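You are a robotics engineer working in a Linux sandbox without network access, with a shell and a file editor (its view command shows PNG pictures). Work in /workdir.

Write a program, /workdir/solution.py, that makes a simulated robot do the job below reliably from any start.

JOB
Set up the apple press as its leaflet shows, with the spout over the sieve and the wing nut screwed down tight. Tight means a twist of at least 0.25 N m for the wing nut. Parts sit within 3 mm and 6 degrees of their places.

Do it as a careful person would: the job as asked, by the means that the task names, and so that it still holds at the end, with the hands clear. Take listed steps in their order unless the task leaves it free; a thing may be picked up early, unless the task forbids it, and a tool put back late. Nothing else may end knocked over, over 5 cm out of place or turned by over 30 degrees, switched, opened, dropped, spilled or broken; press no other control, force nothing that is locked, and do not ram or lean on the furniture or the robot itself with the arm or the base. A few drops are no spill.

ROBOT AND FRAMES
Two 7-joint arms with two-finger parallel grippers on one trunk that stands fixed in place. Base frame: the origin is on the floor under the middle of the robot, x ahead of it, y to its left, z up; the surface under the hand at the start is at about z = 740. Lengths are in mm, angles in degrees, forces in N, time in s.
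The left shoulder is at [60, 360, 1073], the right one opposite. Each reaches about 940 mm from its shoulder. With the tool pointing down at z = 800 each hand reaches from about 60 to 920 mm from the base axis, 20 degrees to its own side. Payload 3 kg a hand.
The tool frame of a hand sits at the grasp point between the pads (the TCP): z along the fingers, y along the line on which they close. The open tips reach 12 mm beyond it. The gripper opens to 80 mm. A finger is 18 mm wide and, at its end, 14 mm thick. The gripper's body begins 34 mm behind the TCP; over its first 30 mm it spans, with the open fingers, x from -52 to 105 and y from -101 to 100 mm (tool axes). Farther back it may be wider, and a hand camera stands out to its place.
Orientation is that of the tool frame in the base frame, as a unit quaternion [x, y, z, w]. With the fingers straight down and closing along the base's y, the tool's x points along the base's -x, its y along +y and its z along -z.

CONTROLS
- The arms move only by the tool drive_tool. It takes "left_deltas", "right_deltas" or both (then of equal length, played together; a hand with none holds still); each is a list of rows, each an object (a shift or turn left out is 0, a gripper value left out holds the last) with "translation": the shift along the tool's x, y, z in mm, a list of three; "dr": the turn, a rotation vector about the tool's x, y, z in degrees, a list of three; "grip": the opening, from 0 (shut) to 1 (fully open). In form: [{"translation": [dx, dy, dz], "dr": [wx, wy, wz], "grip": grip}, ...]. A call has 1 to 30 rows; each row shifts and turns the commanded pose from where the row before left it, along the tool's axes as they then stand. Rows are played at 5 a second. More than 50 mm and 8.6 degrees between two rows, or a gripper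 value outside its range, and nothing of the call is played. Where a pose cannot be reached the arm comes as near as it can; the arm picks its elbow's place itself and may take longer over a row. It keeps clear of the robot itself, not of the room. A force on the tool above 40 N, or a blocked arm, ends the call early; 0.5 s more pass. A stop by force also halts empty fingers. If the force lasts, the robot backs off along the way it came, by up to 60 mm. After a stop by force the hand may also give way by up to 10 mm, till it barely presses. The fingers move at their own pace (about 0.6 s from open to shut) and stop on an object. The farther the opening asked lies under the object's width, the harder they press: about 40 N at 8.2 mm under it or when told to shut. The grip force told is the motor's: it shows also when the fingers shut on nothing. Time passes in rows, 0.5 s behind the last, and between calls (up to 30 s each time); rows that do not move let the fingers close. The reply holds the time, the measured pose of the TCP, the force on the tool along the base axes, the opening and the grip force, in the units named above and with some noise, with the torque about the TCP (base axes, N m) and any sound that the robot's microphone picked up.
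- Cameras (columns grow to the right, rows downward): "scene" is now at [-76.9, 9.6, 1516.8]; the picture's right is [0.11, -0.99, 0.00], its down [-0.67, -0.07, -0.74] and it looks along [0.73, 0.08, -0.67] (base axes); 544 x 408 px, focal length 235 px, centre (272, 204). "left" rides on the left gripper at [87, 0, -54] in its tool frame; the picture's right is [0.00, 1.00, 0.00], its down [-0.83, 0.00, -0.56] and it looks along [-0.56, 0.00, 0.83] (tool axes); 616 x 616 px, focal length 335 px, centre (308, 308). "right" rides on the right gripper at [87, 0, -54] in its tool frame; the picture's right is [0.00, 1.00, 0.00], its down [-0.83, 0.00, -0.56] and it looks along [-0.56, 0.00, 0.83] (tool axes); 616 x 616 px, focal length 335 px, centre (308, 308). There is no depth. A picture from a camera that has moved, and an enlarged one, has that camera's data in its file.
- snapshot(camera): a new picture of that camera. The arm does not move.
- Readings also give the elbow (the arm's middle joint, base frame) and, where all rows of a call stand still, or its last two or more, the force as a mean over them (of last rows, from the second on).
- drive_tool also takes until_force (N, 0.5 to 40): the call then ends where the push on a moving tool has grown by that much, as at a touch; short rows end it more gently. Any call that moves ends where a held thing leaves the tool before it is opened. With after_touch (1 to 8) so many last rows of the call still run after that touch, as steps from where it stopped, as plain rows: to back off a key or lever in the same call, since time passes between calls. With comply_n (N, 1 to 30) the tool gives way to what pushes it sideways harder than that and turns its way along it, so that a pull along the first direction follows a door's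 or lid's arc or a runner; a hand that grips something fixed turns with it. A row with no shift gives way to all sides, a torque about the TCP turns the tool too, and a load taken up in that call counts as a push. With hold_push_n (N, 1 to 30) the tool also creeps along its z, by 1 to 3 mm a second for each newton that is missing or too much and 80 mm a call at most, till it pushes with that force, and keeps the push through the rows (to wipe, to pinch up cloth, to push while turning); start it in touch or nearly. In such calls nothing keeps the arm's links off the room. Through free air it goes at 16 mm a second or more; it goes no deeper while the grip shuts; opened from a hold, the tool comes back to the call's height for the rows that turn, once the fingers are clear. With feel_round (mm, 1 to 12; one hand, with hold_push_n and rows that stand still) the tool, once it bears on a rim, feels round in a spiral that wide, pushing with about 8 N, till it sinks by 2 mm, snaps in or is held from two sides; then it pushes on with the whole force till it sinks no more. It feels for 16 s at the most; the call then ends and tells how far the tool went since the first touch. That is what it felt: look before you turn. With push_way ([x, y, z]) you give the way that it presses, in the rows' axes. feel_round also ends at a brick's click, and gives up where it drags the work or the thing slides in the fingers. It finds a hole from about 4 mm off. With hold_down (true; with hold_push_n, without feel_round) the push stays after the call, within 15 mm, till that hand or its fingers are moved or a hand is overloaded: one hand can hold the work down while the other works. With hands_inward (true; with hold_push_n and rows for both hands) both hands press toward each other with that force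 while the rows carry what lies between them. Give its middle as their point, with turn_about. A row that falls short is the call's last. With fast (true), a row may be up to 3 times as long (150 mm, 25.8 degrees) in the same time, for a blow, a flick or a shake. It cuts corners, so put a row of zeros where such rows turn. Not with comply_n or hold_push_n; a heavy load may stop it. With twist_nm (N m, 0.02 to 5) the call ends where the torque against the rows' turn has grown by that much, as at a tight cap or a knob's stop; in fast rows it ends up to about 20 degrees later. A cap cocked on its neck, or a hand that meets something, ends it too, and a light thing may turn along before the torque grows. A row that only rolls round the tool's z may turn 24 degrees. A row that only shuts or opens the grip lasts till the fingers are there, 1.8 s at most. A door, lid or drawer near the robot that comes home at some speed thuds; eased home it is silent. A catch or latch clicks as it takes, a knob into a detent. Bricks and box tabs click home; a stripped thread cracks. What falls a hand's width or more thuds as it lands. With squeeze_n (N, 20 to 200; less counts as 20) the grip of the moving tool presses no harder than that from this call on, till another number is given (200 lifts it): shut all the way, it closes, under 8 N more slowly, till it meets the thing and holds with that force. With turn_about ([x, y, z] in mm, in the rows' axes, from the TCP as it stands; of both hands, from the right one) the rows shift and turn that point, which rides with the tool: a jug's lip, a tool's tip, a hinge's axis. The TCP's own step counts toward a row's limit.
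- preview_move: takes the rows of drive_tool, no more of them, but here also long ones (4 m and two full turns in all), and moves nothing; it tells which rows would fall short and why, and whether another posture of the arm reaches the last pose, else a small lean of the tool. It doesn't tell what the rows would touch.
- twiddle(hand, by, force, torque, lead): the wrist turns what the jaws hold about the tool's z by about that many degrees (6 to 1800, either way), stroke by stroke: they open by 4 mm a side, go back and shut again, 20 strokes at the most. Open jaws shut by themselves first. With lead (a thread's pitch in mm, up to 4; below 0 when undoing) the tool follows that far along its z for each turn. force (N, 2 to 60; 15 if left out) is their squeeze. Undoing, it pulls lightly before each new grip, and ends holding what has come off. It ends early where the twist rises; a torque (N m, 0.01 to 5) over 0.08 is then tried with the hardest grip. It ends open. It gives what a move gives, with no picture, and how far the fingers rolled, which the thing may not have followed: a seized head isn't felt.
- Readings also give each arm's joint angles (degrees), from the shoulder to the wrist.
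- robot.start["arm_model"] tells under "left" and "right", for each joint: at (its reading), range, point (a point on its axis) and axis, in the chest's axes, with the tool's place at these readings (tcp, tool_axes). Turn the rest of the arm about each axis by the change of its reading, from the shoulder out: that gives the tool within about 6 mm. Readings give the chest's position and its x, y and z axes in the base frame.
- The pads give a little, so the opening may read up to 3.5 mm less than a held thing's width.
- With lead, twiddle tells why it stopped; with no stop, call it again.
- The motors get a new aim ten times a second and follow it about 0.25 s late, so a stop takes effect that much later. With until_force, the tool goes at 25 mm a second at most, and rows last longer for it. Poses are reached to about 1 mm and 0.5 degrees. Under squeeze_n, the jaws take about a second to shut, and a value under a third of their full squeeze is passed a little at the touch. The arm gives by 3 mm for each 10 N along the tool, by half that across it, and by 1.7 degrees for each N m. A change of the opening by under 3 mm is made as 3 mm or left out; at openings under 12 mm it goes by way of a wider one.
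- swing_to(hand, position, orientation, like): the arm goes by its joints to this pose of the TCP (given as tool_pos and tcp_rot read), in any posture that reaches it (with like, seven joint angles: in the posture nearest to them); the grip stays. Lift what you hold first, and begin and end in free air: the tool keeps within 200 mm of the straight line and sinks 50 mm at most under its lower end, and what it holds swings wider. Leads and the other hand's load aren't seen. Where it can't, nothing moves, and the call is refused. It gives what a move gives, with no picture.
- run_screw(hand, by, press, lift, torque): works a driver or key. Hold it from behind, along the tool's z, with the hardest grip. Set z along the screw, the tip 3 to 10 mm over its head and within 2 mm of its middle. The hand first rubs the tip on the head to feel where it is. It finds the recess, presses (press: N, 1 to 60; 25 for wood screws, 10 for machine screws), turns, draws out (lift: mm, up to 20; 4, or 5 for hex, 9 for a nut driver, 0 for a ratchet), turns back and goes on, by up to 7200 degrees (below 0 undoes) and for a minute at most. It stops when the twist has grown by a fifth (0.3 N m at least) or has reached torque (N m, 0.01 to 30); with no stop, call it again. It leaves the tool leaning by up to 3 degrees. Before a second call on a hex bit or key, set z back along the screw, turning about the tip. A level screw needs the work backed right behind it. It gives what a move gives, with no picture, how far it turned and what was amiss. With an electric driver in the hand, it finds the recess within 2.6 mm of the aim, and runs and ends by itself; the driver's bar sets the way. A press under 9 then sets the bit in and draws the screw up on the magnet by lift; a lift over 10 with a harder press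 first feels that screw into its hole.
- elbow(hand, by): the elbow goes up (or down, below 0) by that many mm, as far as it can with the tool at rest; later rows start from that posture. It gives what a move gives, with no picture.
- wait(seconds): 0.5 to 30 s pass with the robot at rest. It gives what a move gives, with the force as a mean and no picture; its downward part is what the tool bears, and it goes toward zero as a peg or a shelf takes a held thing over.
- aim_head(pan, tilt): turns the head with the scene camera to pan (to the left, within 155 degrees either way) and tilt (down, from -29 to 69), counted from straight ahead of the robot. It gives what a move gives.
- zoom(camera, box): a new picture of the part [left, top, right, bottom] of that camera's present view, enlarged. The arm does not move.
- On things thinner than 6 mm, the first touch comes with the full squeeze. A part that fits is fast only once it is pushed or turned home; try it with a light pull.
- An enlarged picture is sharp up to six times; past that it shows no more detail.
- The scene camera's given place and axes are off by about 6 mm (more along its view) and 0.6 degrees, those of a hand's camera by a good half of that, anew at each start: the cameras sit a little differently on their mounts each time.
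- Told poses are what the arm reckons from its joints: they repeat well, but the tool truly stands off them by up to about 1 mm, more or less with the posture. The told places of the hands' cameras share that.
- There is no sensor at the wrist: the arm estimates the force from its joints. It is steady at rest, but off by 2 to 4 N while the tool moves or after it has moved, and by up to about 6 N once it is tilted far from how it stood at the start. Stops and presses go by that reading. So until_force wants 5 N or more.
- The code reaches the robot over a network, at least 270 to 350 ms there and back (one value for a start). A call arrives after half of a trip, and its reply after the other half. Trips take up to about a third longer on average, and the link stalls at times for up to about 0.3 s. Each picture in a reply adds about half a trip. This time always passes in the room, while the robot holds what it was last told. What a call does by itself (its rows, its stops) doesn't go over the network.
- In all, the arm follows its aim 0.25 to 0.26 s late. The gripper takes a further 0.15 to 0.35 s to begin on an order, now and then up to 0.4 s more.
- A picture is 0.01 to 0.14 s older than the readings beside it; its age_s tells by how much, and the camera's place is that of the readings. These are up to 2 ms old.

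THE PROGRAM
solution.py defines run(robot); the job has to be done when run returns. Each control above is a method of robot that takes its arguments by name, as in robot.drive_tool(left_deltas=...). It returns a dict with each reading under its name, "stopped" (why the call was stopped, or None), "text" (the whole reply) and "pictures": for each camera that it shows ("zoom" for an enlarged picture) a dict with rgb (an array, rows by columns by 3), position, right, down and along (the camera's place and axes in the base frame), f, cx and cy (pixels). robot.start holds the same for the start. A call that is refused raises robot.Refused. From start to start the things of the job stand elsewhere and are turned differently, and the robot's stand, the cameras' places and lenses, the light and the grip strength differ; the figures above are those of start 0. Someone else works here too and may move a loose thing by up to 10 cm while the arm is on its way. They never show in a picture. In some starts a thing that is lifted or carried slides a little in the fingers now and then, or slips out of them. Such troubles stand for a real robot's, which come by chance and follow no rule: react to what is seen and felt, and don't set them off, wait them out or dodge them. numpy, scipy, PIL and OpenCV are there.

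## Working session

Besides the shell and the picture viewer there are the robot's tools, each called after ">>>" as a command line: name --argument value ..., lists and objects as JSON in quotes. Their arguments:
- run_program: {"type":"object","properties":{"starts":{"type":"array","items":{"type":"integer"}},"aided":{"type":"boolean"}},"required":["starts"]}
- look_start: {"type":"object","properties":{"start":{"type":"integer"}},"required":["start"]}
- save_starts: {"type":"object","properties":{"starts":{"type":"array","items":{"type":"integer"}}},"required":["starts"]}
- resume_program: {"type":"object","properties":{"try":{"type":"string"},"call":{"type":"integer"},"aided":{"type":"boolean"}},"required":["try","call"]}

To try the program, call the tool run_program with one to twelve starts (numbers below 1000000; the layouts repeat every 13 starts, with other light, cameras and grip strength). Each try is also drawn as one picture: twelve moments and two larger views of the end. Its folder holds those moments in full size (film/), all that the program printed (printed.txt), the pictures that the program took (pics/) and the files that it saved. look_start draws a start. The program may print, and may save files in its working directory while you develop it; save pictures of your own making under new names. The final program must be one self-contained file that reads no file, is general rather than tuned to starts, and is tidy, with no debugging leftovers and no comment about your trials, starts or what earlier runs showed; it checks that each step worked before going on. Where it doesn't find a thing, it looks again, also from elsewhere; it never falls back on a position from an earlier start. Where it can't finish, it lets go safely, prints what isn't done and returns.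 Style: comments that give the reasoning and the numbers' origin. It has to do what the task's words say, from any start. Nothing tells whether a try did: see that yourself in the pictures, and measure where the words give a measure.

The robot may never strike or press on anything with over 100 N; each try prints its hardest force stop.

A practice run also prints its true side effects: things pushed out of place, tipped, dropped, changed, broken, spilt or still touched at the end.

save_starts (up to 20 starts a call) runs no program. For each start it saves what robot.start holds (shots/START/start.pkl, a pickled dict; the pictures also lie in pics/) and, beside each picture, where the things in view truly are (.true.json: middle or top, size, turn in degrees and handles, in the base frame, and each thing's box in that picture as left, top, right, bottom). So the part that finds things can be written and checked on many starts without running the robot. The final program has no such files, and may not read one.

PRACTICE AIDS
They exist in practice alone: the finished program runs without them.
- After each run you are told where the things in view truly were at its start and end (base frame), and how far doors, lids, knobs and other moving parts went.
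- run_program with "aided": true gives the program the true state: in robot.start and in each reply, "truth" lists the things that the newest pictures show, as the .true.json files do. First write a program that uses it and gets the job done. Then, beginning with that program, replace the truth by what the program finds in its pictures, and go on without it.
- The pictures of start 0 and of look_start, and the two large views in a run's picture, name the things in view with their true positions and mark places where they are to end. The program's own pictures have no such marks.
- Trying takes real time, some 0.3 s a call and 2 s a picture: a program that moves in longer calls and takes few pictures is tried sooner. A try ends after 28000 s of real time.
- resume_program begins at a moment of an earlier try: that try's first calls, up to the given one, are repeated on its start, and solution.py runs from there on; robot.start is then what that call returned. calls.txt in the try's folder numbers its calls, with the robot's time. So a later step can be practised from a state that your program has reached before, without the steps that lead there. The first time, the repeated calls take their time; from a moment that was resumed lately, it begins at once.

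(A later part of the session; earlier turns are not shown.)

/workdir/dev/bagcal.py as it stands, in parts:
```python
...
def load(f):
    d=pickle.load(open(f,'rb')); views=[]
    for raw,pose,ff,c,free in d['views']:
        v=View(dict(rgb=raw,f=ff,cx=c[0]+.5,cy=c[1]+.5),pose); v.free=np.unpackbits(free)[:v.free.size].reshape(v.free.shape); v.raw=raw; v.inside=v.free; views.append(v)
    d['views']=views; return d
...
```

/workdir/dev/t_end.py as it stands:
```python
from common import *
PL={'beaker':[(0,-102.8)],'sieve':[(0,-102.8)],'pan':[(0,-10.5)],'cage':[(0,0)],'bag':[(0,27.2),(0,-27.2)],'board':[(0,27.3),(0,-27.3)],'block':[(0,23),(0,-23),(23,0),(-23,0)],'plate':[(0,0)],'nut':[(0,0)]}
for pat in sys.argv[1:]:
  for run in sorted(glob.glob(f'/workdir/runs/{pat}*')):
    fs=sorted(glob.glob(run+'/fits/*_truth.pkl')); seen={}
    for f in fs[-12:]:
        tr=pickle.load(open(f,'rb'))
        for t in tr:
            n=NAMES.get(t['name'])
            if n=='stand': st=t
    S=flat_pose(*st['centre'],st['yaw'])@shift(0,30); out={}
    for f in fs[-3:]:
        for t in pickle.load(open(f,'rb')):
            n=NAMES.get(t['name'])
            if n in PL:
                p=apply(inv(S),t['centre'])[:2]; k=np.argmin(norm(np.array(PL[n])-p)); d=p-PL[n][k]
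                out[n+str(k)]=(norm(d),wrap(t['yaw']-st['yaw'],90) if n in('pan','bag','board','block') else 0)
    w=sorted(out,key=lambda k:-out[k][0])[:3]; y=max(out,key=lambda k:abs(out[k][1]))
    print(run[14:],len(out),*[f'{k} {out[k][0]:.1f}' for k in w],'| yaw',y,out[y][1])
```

>>> run_program --starts '[94,95,96,97,98,99,100,101,102,103,104,105]' --aided true

```text
start 94: the program ran to its end; ended at 1399 s after 575 calls; force stops 0; side effects: none; picture: runs/060_start94/film.png
truly, at the start (base frame, mm): press stand middle [625.0, 120.0, 873.0], turned 90.0 degrees; juice beaker middle [536.0, 307.0, 765.0], turned 79.0 degrees; juice sieve middle [540.0, 445.0, 753.0], turned -80.0 degrees; drip pan middle [698.0, 354.0, 751.0], turned -97.0 degrees; slatted cage middle [783.0, -52.0, 780.0], turned -93.0 degrees; apple pulp bag middle [736.0, 544.0, 776.0], turned -94.0 degrees; half-moon board middle [659.0, -282.0, 756.0], turned 3.0 degrees; apple pulp bag middle [923.0, 422.0, 776.0], turned -98.0 degrees; half-moon board middle [836.0, 156.0, 756.0], turned 29.0 degrees; pressing block middle [685.0, -194.0, 750.0], turned 54.0 degrees; pressing block middle [674.0, -85.0, 750.0], turned -113.0 degrees; pressing block middle [853.0, -183.0, 750.0], turned -44.0 degrees; pressing block middle [758.0, -363.0, 750.0], turned 8.0 degrees; pressure plate middle [577.0, -182.0, 750.0], turned -132.0 degrees; wing nut middle [645.0, 561.0, 755.0], turned 150.0 degrees
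truly, at the end (base frame, mm): press stand middle [625.0, 120.0, 873.0], turned 90.0 degrees; juice beaker middle [698.0, 121.0, 783.0], turned 109.0 degrees; juice sieve middle [698.0, 120.0, 803.0], turned -64.0 degrees; drip pan middle [606.0, 120.0, 831.0], turned 91.0 degrees; slatted cage middle [596.0, 120.0, 863.0], turned -17.0 degrees; apple pulp bag middle [622.0, 121.0, 859.0], turned -90.0 degrees; half-moon board middle [623.0, 118.0, 911.0], turned -90.0 degrees; apple pulp bag middle [567.0, 120.0, 859.0], turned 91.0 degrees; half-moon board middle [568.0, 119.0, 911.0], turned 90.0 degrees; pressing block middle [595.0, 97.0, 937.0], turned -179.0 degrees; pressing block middle [617.0, 120.0, 957.0], turned -90.0 degrees; pressing block middle [595.0, 142.0, 937.0], turned 0.0 degrees; pressing block middle [572.0, 119.0, 957.0], turned 90.0 degrees; pressure plate middle [595.0, 119.0, 977.0], turned -102.0 degrees; wing nut middle [595.0, 120.0, 1007.0], turned 105.0 degrees
Looking again: a pulp bag slipped out of the fingers.
Looking again: a block slipped out of the fingers.
The press is set up and the nut is tight.

start 95: the program ran to its end; ended at 1044 s after 426 calls; force stops 0; side effects: none; picture: runs/060_start95/film.png
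truly, at the start (base frame, mm): press stand middle [655.0, 90.0, 873.0], turned -90.0 degrees; juice beaker middle [564.0, 260.0, 765.0], turned 38.0 degrees; juice sieve middle [564.0, 358.0, 753.0], turned 175.0 degrees; drip pan middle [723.0, 329.0, 751.0], turned -94.0 degrees; slatted cage middle [742.0, -99.0, 780.0], turned -96.0 degrees; apple pulp bag middle [682.0, 553.0, 776.0], turned -127.0 degrees; half-moon board middle [703.0, -240.0, 756.0], turned 134.0 degrees; apple pulp bag middle [896.0, 482.0, 776.0], turned -177.0 degrees; half-moon board middle [828.0, -296.0, 756.0], turned -77.0 degrees; pressing block middle [577.0, -49.0, 750.0], turned -8.0 degrees; pressing block middle [815.0, 38.0, 750.0], turned -83.0 degrees; pressing block middle [565.0, -158.0, 750.0], turned -51.0 degrees; pressing block middle [555.0, -341.0, 750.0], turned 125.0 degrees; pressure plate middle [706.0, -352.0, 750.0], turned -90.0 degrees; wing nut middle [563.0, 514.0, 755.0], turned -130.0 degrees
truly, at the end (base frame, mm): press stand middle [655.0, 90.0, 873.0], turned -90.0 degrees; juice beaker middle [582.0, 90.0, 783.0], turned 54.0 degrees; juice sieve middle [583.0, 91.0, 803.0], turned 176.0 degrees; drip pan middle [674.0, 90.0, 831.0], turned -90.0 degrees; slatted cage middle [685.0, 90.0, 863.0], turned 144.0 degrees; apple pulp bag middle [659.0, 90.0, 859.0], turned 90.0 degrees; half-moon board middle [657.0, 90.0, 911.0], turned 90.0 degrees; apple pulp bag middle [712.0, 90.0, 859.0], turned -90.0 degrees; half-moon board middle [712.0, 89.0, 911.0], turned -90.0 degrees; pressing block middle [709.0, 89.0, 957.0], turned 89.0 degrees; pressing block middle [663.0, 90.0, 957.0], turned -91.0 degrees; pressing block middle [686.0, 67.0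, 937.0], turned -1.0 degrees; pressing block middle [687.0, 112.0, 937.0], turned 0.0 degrees; pressure plate middle [684.0, 89.0, 977.0], turned -46.0 degrees; wing nut middle [685.0, 90.0, 1007.0], turned -113.0 degrees
The press is set up and the nut is tight.

start 96: the program ran to its end; ended at 1323 s after 539 calls; force stops 0; side effects: none; picture: runs/060_start96/film.png
truly, at the start (base frame, mm): press stand middle [648.0, 49.0, 873.0], turned -105.0 degrees; juice beaker middle [560.0, 249.0, 765.0], turned -120.0 degrees; juice sieve middle [596.0, 529.0, 753.0], turned -169.0 degrees; drip pan middle [752.0, 266.0, 751.0], turned -90.0 degrees; slatted cage middle [879.0, -17.0, 780.0], turned 169.0 degrees; apple pulp bag middle [575.0, 361.0, 776.0], turned -117.0 degrees; half-moon board middle [903.0, -246.0, 756.0], turned -54.0 degrees; apple pulp bag middle [738.0, 452.0, 776.0], turned -29.0 degrees; half-moon board middle [751.0, -228.0, 756.0], turned 83.0 degrees; pressing block middle [652.0, -145.0, 750.0], turned -23.0 degrees; pressing block middle [624.0, -292.0, 750.0], turned 16.0 degrees; pressing block middle [543.0, -160.0, 750.0], turned 20.0 degrees; pressing block middle [833.0, -386.0, 750.0], turned -114.0 degrees; pressure plate middle [611.0, -405.0, 750.0], turned -39.0 degrees; wing nut middle [880.0, 436.0, 755.0], turned 64.0 degrees
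truly, at the end (base frame, mm): press stand middle [648.0, 49.0, 873.0], turned -105.0 degrees; juice beaker middle [578.0, 68.0, 783.0], turned -120.0 degrees; juice sieve middle [578.0, 68.0, 803.0], turned 161.0 degrees; drip pan middle [666.0, 44.0, 831.0], turned -105.0 degrees; slatted cage middle [677.0, 42.0, 863.0], turned -177.0 degrees; apple pulp bag middle [652.0, 48.0, 859.0], turned 75.0 degrees; half-moon board middle [704.0, 34.0, 911.0], turned -105.0 degrees; apple pulp bag middle [704.0, 35.0, 859.0], turned -105.0 degrees; half-moon board middle [651.0, 48.0, 911.0], turned 74.0 degrees; pressing block middle [700.0, 34.0, 957.0], turned -105.0 degrees; pressing block middle [683.0, 63.0, 937.0], turned 165.0 degrees; pressing block middle [672.0, 19.0, 937.0], turned 165.0 degrees; pressing block middle [655.0, 47.0, 957.0], turned -105.0 degrees; pressure plate middle [677.0, 40.0, 977.0], turned -9.0 degrees; wing nut middle [677.0, 41.0, 1007.0], turned 99.0 degrees
Looking again: the fingers did not close on a wing nut as they should.
The press is set up and the nut is tight.

start 97: the program ran to its end; ended at 1161 s after 470 calls; force stops 0; side effects: none; picture: runs/060_start97/film.png
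truly, at the start (base frame, mm): press stand middle [595.0, 104.0, 873.0], turned -88.0 degrees; juice beaker middle [516.0, 264.0, 765.0], turned -101.0 degrees; juice sieve middle [827.0, 326.0, 753.0], turned 124.0 degrees; drip pan middle [666.0, 341.0, 751.0], turned -99.0 degrees; slatted cage middle [740.0, -86.0, 780.0], turned -166.0 degrees; apple pulp bag middle [717.0, 511.0, 776.0], turned 134.0 degrees; half-moon board middle [637.0, -245.0, 756.0], turned -95.0 degrees; apple pulp bag middle [958.0, 343.0, 776.0], turned 2.0 degrees; half-moon board middle [696.0, -429.0, 756.0], turned -147.0 degrees; pressing block middle [790.0, 81.0, 750.0], turned -24.0 degrees; pressing block middle [533.0, -253.0, 750.0], turned -166.0 degrees; pressing block middle [620.0, -111.0, 750.0], turned -69.0 degrees; pressing block middle [759.0, -255.0, 750.0], turned 169.0 degrees; pressure plate middle [513.0, -346.0, 750.0], turned 137.0 degrees; wing nut middle [526.0, 383.0, 755.0], turned -83.0 degrees
truly, at the end (base frame, mm): press stand middle [595.0, 104.0, 873.0], turned -88.0 degrees; juice beaker middle [523.0, 102.0, 783.0], turned -130.0 degrees; juice sieve middle [523.0, 101.0, 803.0], turned 111.0 degrees; drip pan middle [614.0, 104.0, 831.0], turned -88.0 degrees; slatted cage middle [626.0, 105.0, 863.0], turned -106.0 degrees; apple pulp bag middle [598.0, 103.0, 859.0], turned 91.0 degrees; half-moon board middle [599.0, 103.0, 911.0], turned 92.0 degrees; apple pulp bag middle [653.0, 107.0, 859.0], turned -88.0 degrees; half-moon board middle [653.0, 105.0, 911.0], turned -88.0 degrees; pressing block middle [603.0, 105.0, 957.0], turned -90.0 degrees; pressing block middle [627.0, 128.0, 937.0], turned 1.0 degrees; pressing block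 middle [649.0, 105.0, 957.0], turned -90.0 degrees; pressing block middle [627.0, 81.0, 937.0], turned -179.0 degrees; pressure plate middle [626.0, 104.0, 977.0], turned -102.0 degrees; wing nut middle [625.0, 105.0, 1007.0], turned -80.0 degrees
Looking again: the fingers met something on their way to a drip pan.
The press is set up and the nut is tight.

start 98: the program ran to its end; ended at 1659 s after 656 calls; force stops 0; side effects: none; picture: runs/060_start98/film.png
truly, at the start (base frame, mm): press stand middle [606.0, 54.0, 873.0], turned -91.0 degrees; juice beaker middle [515.0, 220.0, 765.0], turned -60.0 degrees; juice sieve middle [542.0, 338.0, 753.0], turned 28.0 degrees; drip pan middle [696.0, 268.0, 751.0], turned 164.0 degrees; slatted cage middle [757.0, -142.0, 780.0], turned -26.0 degrees; apple pulp bag middle [600.0, 532.0, 776.0], turned 110.0 degrees; half-moon board middle [596.0, -216.0, 756.0], turned 82.0 degrees; apple pulp bag middle [805.0, 498.0, 776.0], turned 78.0 degrees; half-moon board middle [735.0, -295.0, 756.0], turned -1.0 degrees; pressing block middle [823.0, 34.0, 750.0], turned 6.0 degrees; pressing block middle [507.0, -129.0, 750.0], turned 1.0 degrees; pressing block middle [510.0, -231.0, 750.0], turned 69.0 degrees; pressing block middle [612.0, -451.0, 750.0], turned 123.0 degrees; pressure plate middle [488.0, -348.0, 750.0], turned 0.0 degrees; wing nut middle [460.0, 396.0, 755.0], turned 96.0 degrees
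truly, at the end (base frame, mm): press stand middle [606.0, 54.0, 873.0], turned -91.0 degrees; juice beaker middle [533.0, 56.0, 783.0], turned -106.0 degrees; juice sieve middle [534.0, 56.0, 803.0], turned -93.0 degrees; drip pan middle [624.0, 53.0, 831.0], turned -92.0 degrees; slatted cage middle [636.0, 52.0, 863.0], turned -74.0 degrees; apple pulp bag middle [664.0, 52.0, 859.0], turned -92.0 degrees; half-moon board middle [662.0, 52.0, 911.0], turned -92.0 degrees; apple pulp bag middle [609.0, 52.0, 859.0], turned 89.0 degrees; half-moon board middle [609.0, 53.0, 911.0], turned 89.0 degrees; pressing block middle [612.0, 53.0, 957.0], turned 89.0 degrees; pressing block middle [634.0, 30.0, 937.0], turned -1.0 degrees; pressing block middle [636.0, 76.0, 937.0], turned 179.0 degrees; pressing block middle [658.0, 51.0, 957.0], turned 89.0 degrees; pressure plate middle [635.0, 52.0, 977.0], turned 103.0 degrees; wing nut middle [636.0, 53.0, 1007.0], turned 73.0 degrees
Looking again: a cage is not plainly seen in the fingers.
Looking again: a cage slipped out of the fingers.
Looking again: a cage would not go in.
The press is set up and the nut is tight.

start 99: the program ran to its end; ended at 1336 s after 535 calls; force stops 0; side effects: none; picture: runs/060_start99/film.png
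truly, at the start (base frame, mm): press stand middle [619.0, 42.0, 873.0], turned -91.0 degrees; juice beaker middle [621.0, 210.0, 765.0], turned -100.0 degrees; juice sieve middle [530.0, 240.0, 753.0], turned 0.0 degrees; drip pan middle [836.0, 259.0, 751.0], turned 78.0 degrees; slatted cage middle [850.0, -63.0, 780.0], turned -73.0 degrees; apple pulp bag middle [674.0, 330.0, 776.0], turned -108.0 degrees; half-moon board middle [687.0, -252.0, 756.0], turned -94.0 degrees; apple pulp bag middle [871.0, 443.0, 776.0], turned 109.0 degrees; half-moon board middle [877.0, -289.0, 756.0], turned 126.0 degrees; pressing block middle [571.0, -105.0, 750.0], turned -90.0 degrees; pressing block middle [593.0, -480.0, 750.0], turned 63.0 degrees; pressing block middle [591.0, -365.0, 750.0], turned 81.0 degrees; pressing block middle [547.0, -223.0, 750.0], turned 78.0 degrees; pressure plate middle [733.0, -458.0, 750.0], turned -62.0 degrees; wing nut middle [581.0, 505.0, 755.0], turned -2.0 degrees
truly, at the end (base frame, mm): press stand middle [619.0, 42.0, 873.0], turned -91.0 degrees; juice beaker middle [546.0, 43.0, 783.0], turned -86.0 degrees; juice sieve middle [545.0, 44.0, 803.0], turned -31.0 degrees; drip pan middle [637.0, 42.0, 831.0], turned -91.0 degrees; slatted cage middle [648.0, 42.0, 863.0], turned -145.0 degrees; apple pulp bag middle [621.0, 43.0, 859.0], turned 88.0 degrees; half-moon board middle [621.0, 43.0, 911.0], turned 89.0 degrees; apple pulp bag middle [675.0, 41.0, 859.0], turned -91.0 degrees; half-moon board middle [676.0, 41.0, 911.0], turned -91.0 degrees; pressing block middle [672.0, 40.0, 957.0], turned -92.0 degrees; pressing block middle [648.0, 19.0, 937.0], turned 178.0 degrees; pressing block middle [626.0, 42.0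, 957.0], turned 88.0 degrees; pressing block middle [650.0, 64.0, 937.0], turned 177.0 degrees; pressure plate middle [649.0, 40.0, 977.0], turned -16.0 degrees; wing nut middle [649.0, 41.0, 1007.0], turned -82.0 degrees
Looking again: a half-moon board slipped out of the fingers.
Looking again: a pressure plate slipped out of the fingers.
The press is set up and the nut is tight.

start 100: the program ran to its end; ended at 1946 s after 837 calls; force stops 0; side effects: none; picture: runs/060_start100/film.png
truly, at the start (base frame, mm): press stand middle [594.0, 63.0, 873.0], turned -96.0 degrees; juice beaker middle [555.0, 370.0, 765.0], turned -180.0 degrees; juice sieve middle [481.0, 217.0, 753.0], turned 142.0 degrees; drip pan middle [694.0, 269.0, 751.0], turned -91.0 degrees; slatted cage middle [755.0, -123.0, 780.0], turned 84.0 degrees; apple pulp bag middle [638.0, 501.0, 776.0], turned 148.0 degrees; half-moon board middle [639.0, -340.0, 756.0], turned -87.0 degrees; apple pulp bag middle [769.0, 431.0, 776.0], turned 112.0 degrees; half-moon board middle [842.0, -261.0, 756.0], turned 34.0 degrees; pressing block middle [613.0, -239.0, 750.0], turned 153.0 degrees; pressing block middle [720.0, -459.0, 750.0], turned -155.0 degrees; pressing block middle [635.0, -110.0, 750.0], turned -84.0 degrees; pressing block middle [527.0, -148.0, 750.0], turned 156.0 degrees; pressure plate middle [553.0, -343.0, 750.0], turned -93.0 degrees; wing nut middle [530.0, 495.0, 755.0], turned -84.0 degrees
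truly, at the end (base frame, mm): press stand middle [594.0, 63.0, 873.0], turned -96.0 degrees; juice beaker middle [522.0, 71.0, 783.0], turned 61.0 degrees; juice sieve middle [521.0, 70.0, 803.0], turned 106.0 degrees; drip pan middle [613.0, 61.0, 831.0], turned -96.0 degrees; slatted cage middle [625.0, 60.0, 863.0], turned 101.0 degrees; apple pulp bag middle [597.0, 64.0, 859.0], turned 84.0 degrees; half-moon board middle [652.0, 56.0, 911.0], turned -96.0 degrees; apple pulp bag middle [652.0, 57.0, 859.0], turned -96.0 degrees; half-moon board middle [597.0, 62.0, 911.0], turned 83.0 degrees; pressing block middle [628.0, 82.0, 937.0], turned -7.0 degrees; pressing block middle [647.0, 57.0, 957.0], turned -97.0 degrees; pressing block middle [603.0, 63.0, 957.0], turned -97.0 degrees; pressing block middle [623.0, 36.0, 937.0], turned -6.0 degrees; pressure plate middle [624.0, 59.0, 977.0], turned -1.0 degrees; wing nut middle [624.0, 60.0, 1007.0], turned -76.0 degrees
Looking again: a beaker slipped out of the fingers.
Looking again: a drip pan slipped out of the fingers.
Looking again: a half-moon board slipped out of the fingers.
Looking again: the fingers did not close on a pressure plate as they should.
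Looking again: a wing nut would not go in.
Looking again: a wing nut slipped out of the fingers.
The press is set up and the nut is tight.

start 101: the program ran to its end; ended at 1038 s after 414 calls; force stops 0; side effects: none; picture: runs/060_start101/film.png
truly, at the start (base frame, mm): press stand middle [577.0, 53.0, 873.0], turned -86.0 degrees; juice beaker middle [505.0, 498.0, 765.0], turned 88.0 degrees; juice sieve middle [542.0, 291.0, 753.0], turned -93.0 degrees; drip pan middle [785.0, 258.0, 751.0], turned -94.0 degrees; slatted cage middle [791.0, -158.0, 780.0], turned 42.0 degrees; apple pulp bag middle [619.0, 197.0, 776.0], turned -177.0 degrees; half-moon board middle [671.0, -472.0, 756.0], turned -176.0 degrees; apple pulp bag middle [754.0, 433.0, 776.0], turned 110.0 degrees; half-moon board middle [775.0, -357.0, 756.0], turned 101.0 degrees; pressing block middle [493.0, -146.0, 750.0], turned -85.0 degrees; pressing block middle [454.0, -254.0, 750.0], turned -81.0 degrees; pressing block middle [587.0, -174.0, 750.0], turned 134.0 degrees; pressing block middle [609.0, -285.0, 750.0], turned 115.0 degrees; pressure plate middle [511.0, -379.0, 750.0], turned 161.0 degrees; wing nut middle [583.0, 457.0, 755.0], turned 90.0 degrees
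truly, at the end (base frame, mm): press stand middle [577.0, 53.0, 873.0], turned -86.0 degrees; juice beaker middle [505.0, 48.0, 783.0], turned -43.0 degrees; juice sieve middle [504.0, 48.0, 803.0], turned -74.0 degrees; drip pan middle [596.0, 54.0, 831.0], turned -86.0 degrees; slatted cage middle [607.0, 55.0, 863.0], turned -86.0 degrees; apple pulp bag middle [634.0, 57.0, 859.0], turned -86.0 degrees; half-moon board middle [634.0, 57.0, 911.0], turned -86.0 degrees; apple pulp bag middle [580.0, 54.0, 859.0], turned 94.0 degrees; half-moon board middle [579.0, 53.0, 911.0], turned 94.0 degrees; pressing block middle [605.0, 79.0, 937.0], turned 3.0 degrees; pressing block middle [630.0, 57.0, 957.0], turned -86.0 degrees; pressing block middle [582.0, 53.0, 957.0], turned 94.0 degrees; pressing block middle [608.0, 32.0, 937.0], turned -176.0 degrees; pressure plate middle [606.0, 55.0, 977.0], turned -136.0 degrees; wing nut middle [607.0, 55.0, 1007.0], turned -92.0 degrees
The press is set up and the nut is tight.

start 102: the program ran to its end; ended at 1194 s after 500 calls; force stops 0; side effects: none; picture: runs/060_start102/film.png
truly, at the start (base frame, mm): press stand middle [666.0, 89.0, 873.0], turned -90.0 degrees; juice beaker middle [525.0, 244.0, 765.0], turned 20.0 degrees; juice sieve middle [523.0, 375.0, 753.0], turned 129.0 degrees; drip pan middle [698.0, 300.0, 751.0], turned -82.0 degrees; slatted cage middle [706.0, -125.0, 780.0], turned -15.0 degrees; apple pulp bag middle [644.0, 474.0, 776.0], turned -91.0 degrees; half-moon board middle [647.0, -288.0, 756.0], turned -83.0 degrees; apple pulp bag middle [861.0, 468.0, 776.0], turned 163.0 degrees; half-moon board middle [730.0, -343.0, 756.0], turned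 86.0 degrees; pressing block middle [513.0, -66.0, 750.0], turned -106.0 degrees; pressing block middle [503.0, -192.0, 750.0], turned -168.0 degrees; pressing block middle [460.0, -282.0, 750.0], turned 85.0 degrees; pressing block middle [578.0, -383.0, 750.0], turned -10.0 degrees; pressure plate middle [545.0, -278.0, 750.0], turned -151.0 degrees; wing nut middle [505.0, 486.0, 755.0], turned -101.0 degrees; press leaflet middle [984.0, 102.0, 873.0], turned -85.0 degrees
truly, at the end (base frame, mm): press stand middle [666.0, 89.0, 873.0], turned -90.0 degrees; juice beaker middle [593.0, 89.0, 783.0], turned -11.0 degrees; juice sieve middle [593.0, 90.0, 803.0], turned 9.0 degrees; drip pan middle [684.0, 90.0, 831.0], turned -90.0 degrees; slatted cage middle [696.0, 89.0, 863.0], turned -18.0 degrees; apple pulp bag middle [667.0, 90.0, 859.0], turned 89.0 degrees; half-moon board middle [723.0, 88.0, 911.0], turned -90.0 degrees; apple pulp bag middle [723.0, 90.0, 859.0], turned -90.0 degrees; half-moon board middle [669.0, 88.0, 911.0], turned 90.0 degrees; pressing block middle [717.0, 89.0, 957.0], turned -91.0 degrees; pressing block middle [696.0, 67.0, 937.0], turned -1.0 degrees; pressing block middle [673.0, 90.0, 957.0], turned 89.0 degrees; pressing block middle [696.0, 112.0, 937.0], turned 179.0 degrees; pressure plate middle [695.0, 90.0, 977.0], turned -137.0 degrees; wing nut middle [696.0, 89.0, 1007.0], turned -107.0 degrees
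Looking again: the fingers did not close on a cage as they should.
The press is set up and the nut is tight.

start 103: the program ran to its end; ended at 1470 s after 607 calls; force stops 0; side effects: none; picture: runs/060_start103/film.png
truly, at the start (base frame, mm): press stand middle [641.0, -29.0, 873.0], turned 95.0 degrees; juice beaker middle [517.0, 218.0, 765.0], turned 31.0 degrees; juice sieve middle [756.0, 348.0, 753.0], turned -83.0 degrees; drip pan middle [798.0, 210.0, 751.0], turned 91.0 degrees; slatted cage middle [756.0, -214.0, 780.0], turned -4.0 degrees; apple pulp bag middle [632.0, 215.0, 776.0], turned 75.0 degrees; half-moon board middle [663.0, -442.0, 756.0], turned -162.0 degrees; apple pulp bag middle [817.0, 465.0, 776.0], turned -146.0 degrees; half-moon board middle [868.0, -362.0, 756.0], turned 79.0 degrees; pressing block middle [639.0, -235.0, 750.0], turned 99.0 degrees; pressing block middle [468.0, -21.0, 750.0], turned 103.0 degrees; pressing block middle [517.0, -187.0, 750.0], turned 111.0 degrees; pressing block middle [580.0, -288.0, 750.0], turned -80.0 degrees; pressure plate middle [461.0, -477.0, 750.0], turned -121.0 degrees; wing nut middle [619.0, 411.0, 755.0], turned -160.0 degrees
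truly, at the end (base frame, mm): press stand middle [641.0, -29.0, 873.0], turned 94.0 degrees; juice beaker middle [714.0, -24.0, 783.0], turned 111.0 degrees; juice sieve middle [714.0, -24.0, 803.0], turned 30.0 degrees; drip pan middle [623.0, -31.0, 831.0], turned 94.0 degrees; slatted cage middle [611.0, -32.0, 863.0], turned 23.0 degrees; apple pulp bag middle [585.0, -34.0, 859.0], turned 94.0 degrees; half-moon board middle [638.0, -31.0, 911.0], turned -86.0 degrees; apple pulp bag middle [638.0, -29.0, 859.0], turned -85.0 degrees; half-moon board middle [584.0, -35.0, 911.0], turned 94.0 degrees; pressing block middle [610.0, -10.0, 937.0], turned 4.0 degrees; pressing block middle [634.0, -31.0, 957.0], turned 94.0 degrees; pressing block middle [587.0, -34.0, 957.0], turned -86.0 degrees; pressing block middle [612.0, -54.0, 937.0], turned -176.0 degrees; pressure plate middle [611.0, -33.0, 977.0], turned -41.0 degrees; wing nut middle [611.0, -32.0, 1007.0], turned -92.0 degrees
Looking again: the fingers did not close on a sieve as they should.
Looking again: a pulp bag slipped out of the fingers.
Looking again: a half-moon board slipped out of the fingers.
The press is set up and the nut is tight.

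start 104: the program ran to its end; ended at 1259 s after 504 calls; force stops 0; side effects: none; picture: runs/060_start104/film.png
truly, at the start (base frame, mm): press stand middle [657.0, 26.0, 873.0], turned -89.0 degrees; juice beaker middle [592.0, 168.0, 765.0], turned -175.0 degrees; juice sieve middle [576.0, 280.0, 753.0], turned -87.0 degrees; drip pan middle [747.0, 256.0, 751.0], turned 79.0 degrees; slatted cage middle [761.0, -158.0, 780.0], turned -16.0 degrees; apple pulp bag middle [638.0, 512.0, 776.0], turned -144.0 degrees; half-moon board middle [703.0, -326.0, 756.0], turned -89.0 degrees; apple pulp bag middle [833.0, 456.0, 776.0], turned -78.0 degrees; half-moon board middle [901.0, -286.0, 756.0], turned 115.0 degrees; pressing block middle [506.0, -29.0, 750.0], turned 89.0 degrees; pressing block middle [853.0, -28.0, 750.0], turned -32.0 degrees; pressing block middle [581.0, -236.0, 750.0], turned -11.0 degrees; pressing block middle [921.0, -165.0, 750.0], turned 107.0 degrees; pressure plate middle [615.0, -358.0, 750.0], turned 101.0 degrees; wing nut middle [520.0, 455.0, 755.0], turned 87.0 degrees
truly, at the end (base frame, mm): press stand middle [657.0, 26.0, 873.0], turned -89.0 degrees; juice beaker middle [585.0, 26.0, 783.0], turned 141.0 degrees; juice sieve middle [584.0, 25.0, 803.0], turned -70.0 degrees; drip pan middle [676.0, 27.0, 831.0], turned -89.0 degrees; slatted cage middle [687.0, 28.0, 863.0], turned -179.0 degrees; apple pulp bag middle [659.0, 27.0, 859.0], turned 91.0 degrees; half-moon board middle [660.0, 27.0, 911.0], turned 91.0 degrees; apple pulp bag middle [714.0, 29.0, 859.0], turned -88.0 degrees; half-moon board middle [716.0, 28.0, 911.0], turned -88.0 degrees; pressing block middle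 [689.0, 5.0, 937.0], turned 1.0 degrees; pressing block middle [710.0, 29.0, 957.0], turned 91.0 degrees; pressing block middle [687.0, 51.0, 937.0], turned -179.0 degrees; pressing block middle [665.0, 27.0, 957.0], turned 91.0 degrees; pressure plate middle [688.0, 28.0, 977.0], turned 133.0 degrees; wing nut middle [687.0, 27.0, 1007.0], turned 124.0 degrees
Looking again: a pulp bag slipped out of the fingers.
The press is set up and the nut is tight.

start 105: the program ran to its end; ended at 1612 s after 649 calls; force stops 0; side effects: none; picture: runs/060_start105/film.png
truly, at the start (base frame, mm): press stand middle [580.0, 90.0, 873.0], turned -96.0 degrees; juice beaker middle [794.0, 202.0, 765.0], turned -84.0 degrees; juice sieve middle [496.0, 487.0, 753.0], turned 29.0 degrees; drip pan middle [645.0, 324.0, 751.0], turned -91.0 degrees; slatted cage middle [839.0, -210.0, 780.0], turned -39.0 degrees; apple pulp bag middle [623.0, 565.0, 776.0], turned -42.0 degrees; half-moon board middle [593.0, -390.0, 756.0], turned -63.0 degrees; apple pulp bag middle [803.0, 570.0, 776.0], turned -120.0 degrees; half-moon board middle [797.0, 91.0, 756.0], turned -14.0 degrees; pressing block middle [494.0, -323.0, 750.0], turned -95.0 degrees; pressing block middle [534.0, -109.0, 750.0], turned -27.0 degrees; pressing block middle [604.0, -188.0, 750.0], turned 92.0 degrees; pressing block middle [689.0, -96.0, 750.0], turned 50.0 degrees; pressure plate middle [485.0, -204.0, 750.0], turned 6.0 degrees; wing nut middle [475.0, 273.0, 755.0], turned -128.0 degrees; press leaflet middle [1000.0, 121.0, 873.0], turned -88.0 degrees
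truly, at the end (base frame, mm): press stand middle [580.0, 90.0, 873.0], turned -96.0 degrees; juice beaker middle [508.0, 98.0, 783.0], turned -76.0 degrees; juice sieve middle [509.0, 98.0, 803.0], turned -120.0 degrees; drip pan middle [599.0, 88.0, 831.0], turned -96.0 degrees; slatted cage middle [610.0, 87.0, 863.0], turned -6.0 degrees; apple pulp bag middle [582.0, 90.0, 859.0], turned 83.0 degrees; half-moon board middle [583.0, 89.0, 911.0], turned 84.0 degrees; apple pulp bag middle [637.0, 84.0, 859.0], turned -96.0 degrees; half-moon board middle [637.0, 84.0, 911.0], turned -97.0 degrees; pressing block middle [607.0, 63.0, 937.0], turned -8.0 degrees; pressing block middle [614.0, 109.0, 937.0], turned 173.0 degrees; pressing block middle [587.0, 90.0, 957.0], turned 83.0 degrees; pressing block middle [633.0, 82.0, 957.0], turned 82.0 degrees; pressure plate middle [610.0, 87.0, 977.0], turned 41.0 degrees; wing nut middle [610.0, 87.0, 1007.0], turned 165.0 degrees
Looking again: a cage slipped out of the fingers.
Looking again: a half-moon board slipped out of the fingers.
Looking again: a half-moon board slipped out of the fingers.
Looking again: a block slipped out of the fingers.
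The press is set up and the nut is tight.
```

```bash
cd /workdir; OMP_NUM_THREADS=1 python3 dev/t_end.py 060; python3 dev/lg.py 060_start98 100 330 1 | cut -c1-170 | awk '/take cage/{t=1} t' | grep -v "verdict\|clutter" | head -90
```

```text
060_start100 14 block1 2.2 block3 1.9 block2 1.9 | yaw board1 -1.0
060_start101 14 block1 2.0 block3 1.0 plate0 0.9 | yaw block3 -1.0
060_start102 14 bag1 2.1 block0 2.0 pan0 1.8 | yaw bag1 -1.0
060_start103 14 board0 2.0 block2 1.9 plate0 1.9 | yaw bag1 1.0
060_start104 14 block2 2.2 block0 2.1 bag0 2.0 | yaw bag0 1.0
060_start105 14 block0 2.5 block3 1.9 sieve0 1.5 | yaw block2 -2.0
060_start94 14 board1 2.1 board0 1.0 beaker0 1.0 | yaw pan0 1.0
060_start95 14 block3 2.2 block0 1.4 plate0 1.4 | yaw block0 -1.0
060_start96 14 block0 1.5 bag1 1.3 plate0 1.2 | yaw board1 -1.0
060_start97 14 block3 2.8 board1 1.7 block2 1.6 | yaw block1 -2.0
060_start98 14 block0 2.3 bag1 2.0 plate0 1.8 | yaw pan0 -1.0
060_start99 14 pan0 1.5 plate0 1.5 sieve0 1.4 | yaw block3 -2.0
106 == take cage right g0 cost=1.6 from [ 756.81 -142.17 740.08] yaw -8 to [635.25 53.26 823.4 ] yaw -163 cpu=32
 109 fit cage share=0.87 d=[ 0.14 -0.71 -0.01 -0. -0. 0.04] at=[ 756.95 -141.38 740.07] yaw=-8.1 tilt=0.0
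 113 fit cage share=0.94 d=[-1.67 1.84 -0.71 0.6 -0.06 -1.44] at=[ 758.52 -143.47 740.06] yaw=-6.7 tilt=0.6
 117 fit cage share=0.31 d=[-0.03 0.14 0.16 -0.11 0.05 -0.1 ] at=[ 634.46 54.43 1035.13] yaw=-163.1 tilt=0.3
 117 fit cage share=0.39 d=[-0.11 -0.98 0.59 0.49 0.08 0.55] at=[ 634.09 52.23 1029.38] yaw=-163.2 tilt=3.3
117 TROUBLE advance a cage is not plainly seen in the fingers
117 == recover
117 == lay_down
 118 t=319 r n=30 p=[693.2,-374.0,903.8] F=[-1.2,-0.4,-0.5] o=0.0 STOP29 the held thing left t 
118 TROUBLE lay_down a cage slipped out of the fingers
118 == recover
118 == search cage
126 !! fallen cage 0 (array([ 677.82,-336.94,797.77]),13) 0.5 9s
126 !! fallen cage 45.0 (array([ 680. ,-349.37,798.07]),25) 0.25 9s
126 !! find_at cage (array([ 677.82,-336.94,797.77]),13)
139 !! confirm cage (array([ 679.37,-335.4 ,796.05]),16,array([0.22,0.16,0.96])) truth ([680.0,-336.0,796.0],16)
159 == inspect
174 == take cage right g2 cost=1.5 from [ 686.98 -327.45 757.59] yaw -44 to [635.25 53.26 823.4 ] yaw 53 cpu=60
 178 fit cage share=0.88 d=[ 0.6 0.21 -0.02 -0. -0. -0.02] at=[ 687.57 -327.25 757.57] yaw=-43.6 tilt=16.0
 182 fit cage share=0.83 d=[-2.62 -1.77 -1.04 -0.87 -0.17 2.29] at=[ 691.07 -326.53 757.46] yaw=-46.1 tilt=16.1
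 186 fit cage share=0.82 d=[-0.37 -0. -0.29 -0.15 -0.21 0.16] at=[ 633.89 53.5 1036.8 ] yaw=52.6 tilt=0.5
187 == put [635.25 53.26 823.4 ] 52.8
 188 fit cage share=0.40 d=[ 0.09 -0.6 0.62 0.64 -0.05 -0.12] at=[637.19 53.2 847.29] yaw=53.6 tilt=0.6
 188 fit cage share=0.60 d=[-0.23 0.99 -0.71 -0.65 -0.61 -0.41] at=[635.48 60.16 843.73] yaw=52.8 tilt=5.2
 190 t=519 r n=1 u p=[667.3,102.2,905.1] F=[-0.7,1.0,-1.1] o=8.0 STOP1 the force on the tool 
 191 t=520 r n=1 u p=[667.2,102.4,905.1] F=[-0.8,0.8,-1.4] o=8.0 STOP1 the force on the tool 
 193 fit cage share=0.49 d=[-0.35 0.28 -0.6 -0.54 -0.12 0.23] at=[635.57 53.5 847.97] yaw=52.2 tilt=0.1
 193 fit cage share=0.57 d=[-0.29 -0.15 -1.58 -0.04 -1.15 -0.03] at=[633.23 53.14 849.13] yaw=52.7 tilt=1.6
 195 t=526 r n=1 u p=[667.9,103.0,905.0] F=[1.1,-0.4,-1.1] o=7.7 STOP1 the force on the tool 
 196 t=528 r n=1 u p=[667.9,102.8,905.0] F=[0.9,-0.5,-0.5] o=7.7 STOP1 the force on the tool 
 198 fit cage share=0.55 d=[-0.16 0.07 -0.24 -0.1 -0.14 -0.01] at=[635.81 53.39 847.92] yaw=52.6 tilt=0.2
 198 fit cage share=0.58 d=[-0.85 1.51 -3.38 -0.77 -2.14 -0.86] at=[632.82 53.87 849.72] yaw=52.5 tilt=2.5
 200 t=534 r n=1 u p=[667.5,103.8,905.1] F=[-1.7,2.3,-2.2] o=7.7 STOP1 the force on the tool 
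 201 t=535 r n=1 u p=[666.3,103.7,904.9] F=[-0.8,0.9,-1.5] o=7.7 STOP1 the force on the tool 
 203 fit cage share=0.57 d=[-0.27 -0.46 0.08 0.17 -0.04 0.21] at=[635.87 54.57 847.81] yaw=52.9 tilt=0.5
 203 fit cage share=0.58 d=[-2.28 1.47 -3.91 -0.8 -3.61 -0.82] at=[633.99 53.56 848.41] yaw=52.9 tilt=1.1
 205 t=542 r n=1 u p=[666.5,102.9,904.8] F=[1.3,1.7,-2.0] o=7.7 STOP1 the force on the tool 
 206 t=543 r n=1 u p=[666.0,103.1,904.8] F=[3.6,2.8,-0.5] o=7.7 STOP1 the force on the tool 
 208 fit cage share=0.54 d=[ 0.2 0.52 -0.3 -0.24 -0.05 -0.31] at=[633.8 52.85 848.59] yaw=52.9 tilt=0.4
 208 fit cage share=0.43 d=[ 0.53 0.96 -0.49 -1. -0.17 -0.11] at=[631.65 51.44 851.59] yaw=52.2 tilt=2.2
 210 t=549 r n=1 u p=[667.4,102.2,905.2] F=[-0.1,0.8,-0.9] o=7.7 STOP1 the force on the tool 
 211 t=551 r n=1 u p=[667.1,102.2,905.2] F=[1.0,2.5,-1.1] o=7.7 STOP1 the force on the tool 
 213 fit cage share=0.54 d=[-0.27 -0.17 -0.15 0.01 -0.14 0.11] at=[635.51 52.68 848.4 ] yaw=52.7 tilt=0.2
 213 fit cage share=0.52 d=[-1.59 -0.01 -2.13 0.08 -2.25 -0.25] at=[636.17 52. 847.97] yaw=53.1 tilt=0.8
 215 t=557 r n=1 u p=[668.9,103.9,905.1] F=[1.7,0.3,-1.9] o=7.7 STOP1 the force on the tool 
 216 t=558 r n=1 u p=[668.8,103.1,905.1] F=[1.2,1.6,-1.3] o=7.7 STOP1 the force on the tool 
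 218 fit cage share=0.53 d=[-0.21 -0.18 -0.07 0.08 -0.12 0.07] at=[636.57 54.95 848.08] yaw=52.7 tilt=0.4
 218 fit cage share=0.61 d=[-0.95 0.84 -2.79 -0.37 -2. -0.48] at=[634.01 55.58 849.5 ] yaw=52.6 tilt=2.1
 220 t=564 r n=1 u p=[667.8,104.7,905.1] F=[0.5,2.0,0.5] o=7.7 STOP1 the force on the tool 
 221 t=566 r n=1 u p=[667.7,104.6,905.1] F=[0.9,1.2,0.1] o=7.7 STOP1 the force on the tool 
 223 fit cage share=0.57 d=[-0.26 -0.11 -0.18 -0.07 -0.1 0.15] at=[636.79 55.07 847.93] yaw=52.7 tilt=0.3
 223 fit cage share=0.62 d=[-1.02 1.13 -2.96 -0.62 -2.03 -0.55] at=[634.05 55.56 849.38] yaw=52.6 tilt=1.8
 225 t=572 r n=1 u p=[666.2,104.4,905.2] F=[-1.1,1.1,-1.6] o=7.7 STOP1 the force on the tool 
 226 t=573 r n=1 u p=[666.2,104.6,905.2] F=[-1.3,0.5,-0.7] o=7.7 STOP1 the force on the tool 
 228 fit cage share=0.55 d=[-0.17 -0.22 0.02 0.06 -0.04 0.14] at=[634.32 55.17 848.03] yaw=52.6 tilt=0.3
 228 fit cage share=0.60 d=[-0.97 1.22 -2.45 -0.67 -1.9 -0.59] at=[631.63 55.37 849.28] yaw=52.5 tilt=2.2
 230 t=579 r n=1 u p=[666.1,103.6,905.1] F=[1.4,3.5,-0.6] o=7.7 STOP1 the force on the tool 
 231 t=581 r n=1 u p=[665.8,103.4,905.6] F=[2.6,3.5,-1.1] o=7.7 STOP1 the force on the tool 
 233 fit cage share=0.52 d=[-0.15 -0.31 0.11 0.22 -0.09 0.05] at=[633.5 53.9 847.86] yaw=52.7 tilt=0.2
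 233 fit cage share=0.59 d=[-0.94 0.96 -2.91 -0.41 -2.18 -0.55] at=[630.6 54.49 849.45] yaw=52.5 tilt=2.2
 235 t=587 r n=1 u p=[665.6,102.3,907.3] F=[2.3,1.5,-1.0] o=7.7 STOP1 the force on the tool 
 237 fit cage share=0.56 d=[ 0.01 0.34 -0.28 -0.28 -0.04 -0.06] at=[633.37 52.03 848.53] yaw=52.6 tilt=0.3
 237 fit cage share=0.59 d=[-1.69 -0.2 -1.23 -0.3 -2.11 0.43] at=[630.11 52.49 850.49] yaw=52.1 tilt=2.3
 239 t=593 r n=1 u p=[666.9,101.2,906.9] F=[2.2,-0.4,-0.8] o=7.7 STOP1 the force on the tool 
 240 t=594 r n=1 u p=[666.5,101.4,907.1] F=[2.8,0.3,-1.1] o=7.7 STOP1 the force on the tool 
 242 fit cage share=0.50 d=[-0.24 -0.14 -0.1 -0.01 -0.07 0.15] at=[634.12 51.98 847.28] yaw=52.7 tilt=0.2
 242 fit cage share=0.63 d=[-0.83 0.7 -1.61 -0.54 -1.34 -0.09] at=[631.24 50.31 847.38] yaw=52.4 tilt=2.3
 244 t=600 r n=1 u p=[667.6,101.0,906.4] F=[2.0,1.0,0.2] o=7.3 STOP1 the force on the tool 
 245 t=602 r n=1 u p=[667.7,101.2,906.1] F=[1.8,1.5,0.8] o=7.3 STOP1 the force on the tool 
 247 fit cage share=0.57 d=[-0.42 -0.29 -0.17 0.08 -0.19 0.19] at=[635.9 52.06 848.39] yaw=52.6 tilt=0.2
 247 fit cage share=0.60 d=[-1.04 0.47 -1.76 -0.3 -1.47 -0.09] at=[633.01 50.51 848.53] yaw=52.5 tilt=2.2
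 249 t=608 r n=1 u p=[668.6,101.5,905.8] F=[-0.6,0.3,0.5] o=7.3 STOP1 the force on the tool 
 250 t=609 r n=1 u p=[668.2,101.5,905.8] F=[0.3,0.5,1.2] o=7.3 STOP1 the force on the tool 
251 TROUBLE insert a cage would not go in
251 == recover
252 == lay_down
 255 fit cage share=0.51 d=[-0.67 -0.61 -0.16 0. -0.13 0.55] at=[ 747.94 -165.21 778.93] yaw=-154.2 tilt=6.7
 255 fit cage share=0.58 d=[-0.18 -0.11 0.09 -0.15 -0.37 0.32] at=[ 752.1 -167.16 780.87] yaw=-154.3 tilt=8.5
 259 fit cage share=0.83 d=[ 0.6 -0.12 0. 0. 0. 0.37] at=[ 750.1 -153.62 740. ] yaw=-158.6 tilt=0.0
259 == search cage
267 !! find_at cage (array([ 750.33,-153.64,780.17]),0)
280 !! confirm cage (array([ 750.27,-153.59,780.14]),0,array([ 0.,-0.,1.])) truth ([751.0,-154.0,780.0],0)
299 == inspect
313 == take cage left g0 cost=1.8 from [ 750.27 -153.59 740.14] yaw -123 to [635.28 52.47 823.36] yaw 125 cpu=80
 315 fit cage share=0.94 d=[ 0.37 -0.7 -0.03 -0. 0. 0.06] at=[ 750.64 -154.29 740.11] yaw=-122.6 tilt=0.0
 319 fit cage share=0.93 d=[-1.3 0.02 -0.66 0.52 -0.07 -1.09] at=[ 749.3 -153.54 739.59] yaw=-121.5 tilt=0.3
 323 fit cage share=0.90 d=[-0.32 0.29 -0.01 -0.15 -0.12 -0.1 ] at=[ 633.89 52.16 1036.2 ] yaw=124.7 tilt=0.4
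324 == put [635.28 52.47 823.36] 124.8
 325 fit cage share=0.90 d=[-0.02 0.01 0.01 -0.03 -0. 0.03] at=[637.05 52.4 847.84] yaw=124.6 tilt=0.2
 330 fit cage share=0.83 d=[-0.17 -0.08 -0.46 0.12 0.12 -0.15] at=[635.11 52.4 822.9 ] yaw=124.6 tilt=0.2
```

```bash
cd /workdir/runs/060_start98/fits && python3 -c "
from PIL import Image
import pickle
ims=[Image.open(f) for f in ('0117_cage.jpg','0186_cage.jpg','0188_cageb.jpg')]
W=Image.new('RGB',(616*3,616))
for i,m in enumerate(ims): W.paste(m,(616*i,0))
W.save('/tmp/v.png')
for n in (113,117,186,188,193,203,247):
    print(n,[(t['centre'],t['yaw'],t.get('tilt')) for t in pickle.load(open(f'{n:04d}_truth.pkl','rb')) if 'cage' in t['name']])
"; cd /workdir; sed -n 255,345p src/d_vision.py
```

```text
113 [([758.0, -144.0, 780.0], -25.0, 0)]
117 [([633.0, 58.0, 1067.0], -175.0, 4)]
186 [([635.0, 52.0, 1077.0], -109.0, 0)]
188 [([637.0, 54.0, 880.0], -113.0, 4)]
193 [([636.0, 51.0, 887.0], -113.0, 2)]
203 [([636.0, 52.0, 887.0], -113.0, 2)]
247 [([636.0, 49.0, 887.0], -113.0, 2)]
    """The views that show much of a thing at T from near by, the best first."""
    def merit(view):
        return edge_count(kind.shape, T, [view], others) / norm(view.eye - T[:3, 3]) ** 0.5

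    merits = [merit(view) for view in views]
    return [views[k] for k in np.argsort(merits)[::-1] if merits[k] > 0.5 * max(merits)]


def colour_share(kind, T, views):
    """How much of a thing at T has its kind's colour."""
    points = apply(T, kind.shape.skin[::5] * 0.95 + kind.shape.middle * 0.05)
    return np.mean([view.shows(kind.colour, points)[view.sees(points)].mean() for view in views])


def detect(kind, views, where, known, number, together=3, rise=0.05):
    """Up to `number` poses of things of this kind that rest on the table and aren't among the known (shape, pose)."""
    found = []
    for T in likely_places(kind, views, where, known, number + 2):
        others = [(shape, pose) for shape, pose in known if norm(pose[:3, 3] - T[:3, 3]) < 300]
        good = best_views(kind, T, views, others)[:together]
        if good:
            T, share = locate(kind, T, good, 18, 180, others, rise)
            found.append((share * min(1.0, 2 * colour_share(kind, T, good)), T))
    poses = []
    for share, T in sorted(found, key=lambda entry: -entry[0]):
        if share > 0.42 and not overlaps(kind, T, known + [(kind.shape, pose) for pose in poses], 0.05):
            poses.append(T)
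    return poses[:number]


def attitudes(kind, tilts):
    """A thing's turns, 22.5 degrees apart, that tilt it by these angles from the way it rests."""
    round_ = kind.period < 90 or kind is PAN
    turns = []
    for tilt in tilts:
        count = max(1, round(16 * np.sin(np.radians(tilt))))
        for own in [0] if round_ else np.arange(count) * 360 / count:
            T = turn(tilt * EX) @ turn(own * EZ) @ kind.rest
            if lean_of(kind, righted(kind, T)) > tilt - 1:  # otherwise a smaller tilt looks the same
                turns += [turn(yaw * EZ) @ T for yaw in ([0] if round_ and count == 1 else np.arange(0, 360, 22.5))]
    return turns


def find_fallen(kind, views, spot, known, tilts):
    """A thing that has come to lie within 150 mm of the spot, on the table or on known things, tilted by about one
    of these angles.  Returns its pose and how well the views bear it out (0 to 1)."""
    shape, step, half = kind.shape, 8.0, 36
    heights = np.full((2 * half + 1,) * 2, TABLE_Z)
    for other, pose in known:
        points = apply(pose, other.skin[other.skin[:, 2] < 81])  # nothing stays on the spindle's tip
        at = np.clip(np.rint((points[:, :2] - spot[:2]) / step).astype(int) + half, 0, 2 * half)
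        np.maximum.at(heights, tuple(at.T), points[:, 2])

    def coloured(points):
        return np.mean([view.shows(kind.colour, points) for view in views], 0)

    # Only the 500 places that show its colour best are tried; the beaker has none, and gets the nearest.
    cells = grid(span(18, 1), span(18, 1)).astype(int) + half
    ground = np.c_[spot[:2] + (cells - half) * step, heights[tuple(cells.T)]]
    promise = coloured(ground[:, None] + grid(span(12, 12), span(12, 12), [8, 24])).mean(1) - norm(cells - half) / 100
    cells, ground = (v[np.argsort(-promise)[:500]] for v in (cells, ground))
    poses, shifts, colours = [], [], []
    for T in attitudes(kind, tilts):
        points = (shape.skin[::1 + len(shape.skin) // 240] - shape.middle) @ T[:3, :3].T
        under = cells[:, None] + np.rint(0.85 * points[:, :2] / step).astype(int)  # 0.85: room to slide into a gap
        middles = np.c_[ground[:, :2], (heights[under[..., 0], under[..., 1]] - points[:, 2]).max(1)]
        poses.append(shift(*middles[0] - apply(T, shape.middle)) @ T)
        shifts.append(middles - middles[0])
        colours.append(coloured(middles[:, None] + 0.85 * points[::10]).mean(1))
    if not poses:
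        return None, 0.0
    shifts = np.array(shifts)
    scores = np.mean([contrast_met(shape, poses, shifts, view, 3.5, most=80) for view in views], 0) + 0.15 * np.array(colours)
    turns = np.array(poses)[:, :3, :3]
    found = []
    for enough in (0.85, 0.8, 0.7, 0.65, 0.6, 0.6, 0.6, 0.6):
        i, j = np.unravel_index(scores.argmax(), scores.shape)
        found.append(settle(kind, shift(*shifts[i, j]) @ poses[i], views, known))
        alike = np.einsum("nij,ij->n", turns, turns[i]) > 1 + 2 * np.cos(np.radians(35))
        scores[np.ix_(alike, norm(ground - ground[j]) < 25)] = 0
        if max(merit for _, merit in found) > enough:
            break
    return max(found, key=lambda entry: entry[1])


def settle(kind, T, views, known):
    """Refines a pose that may be off by 12 mm and 12 degrees in every way.  Returns it, and how well it is borne out."""
    others = [(shape, pose) for shape, pose in known if norm(pose[:2, 3] - T[:2, 3]) < 220]
    for cell in (2.4, 1.2, 0.6)[:3 if kind is BAG else 2]:  # the seam's zigzag is fine
        poses = spun(kind, T, grid(*[span(4 * cell, 4 * cell)] * 3))
        T = scan(kind.shape, poses, grid(*[span(4 * cell, 1.33 * cell)] * 3), views, cell, others)
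```

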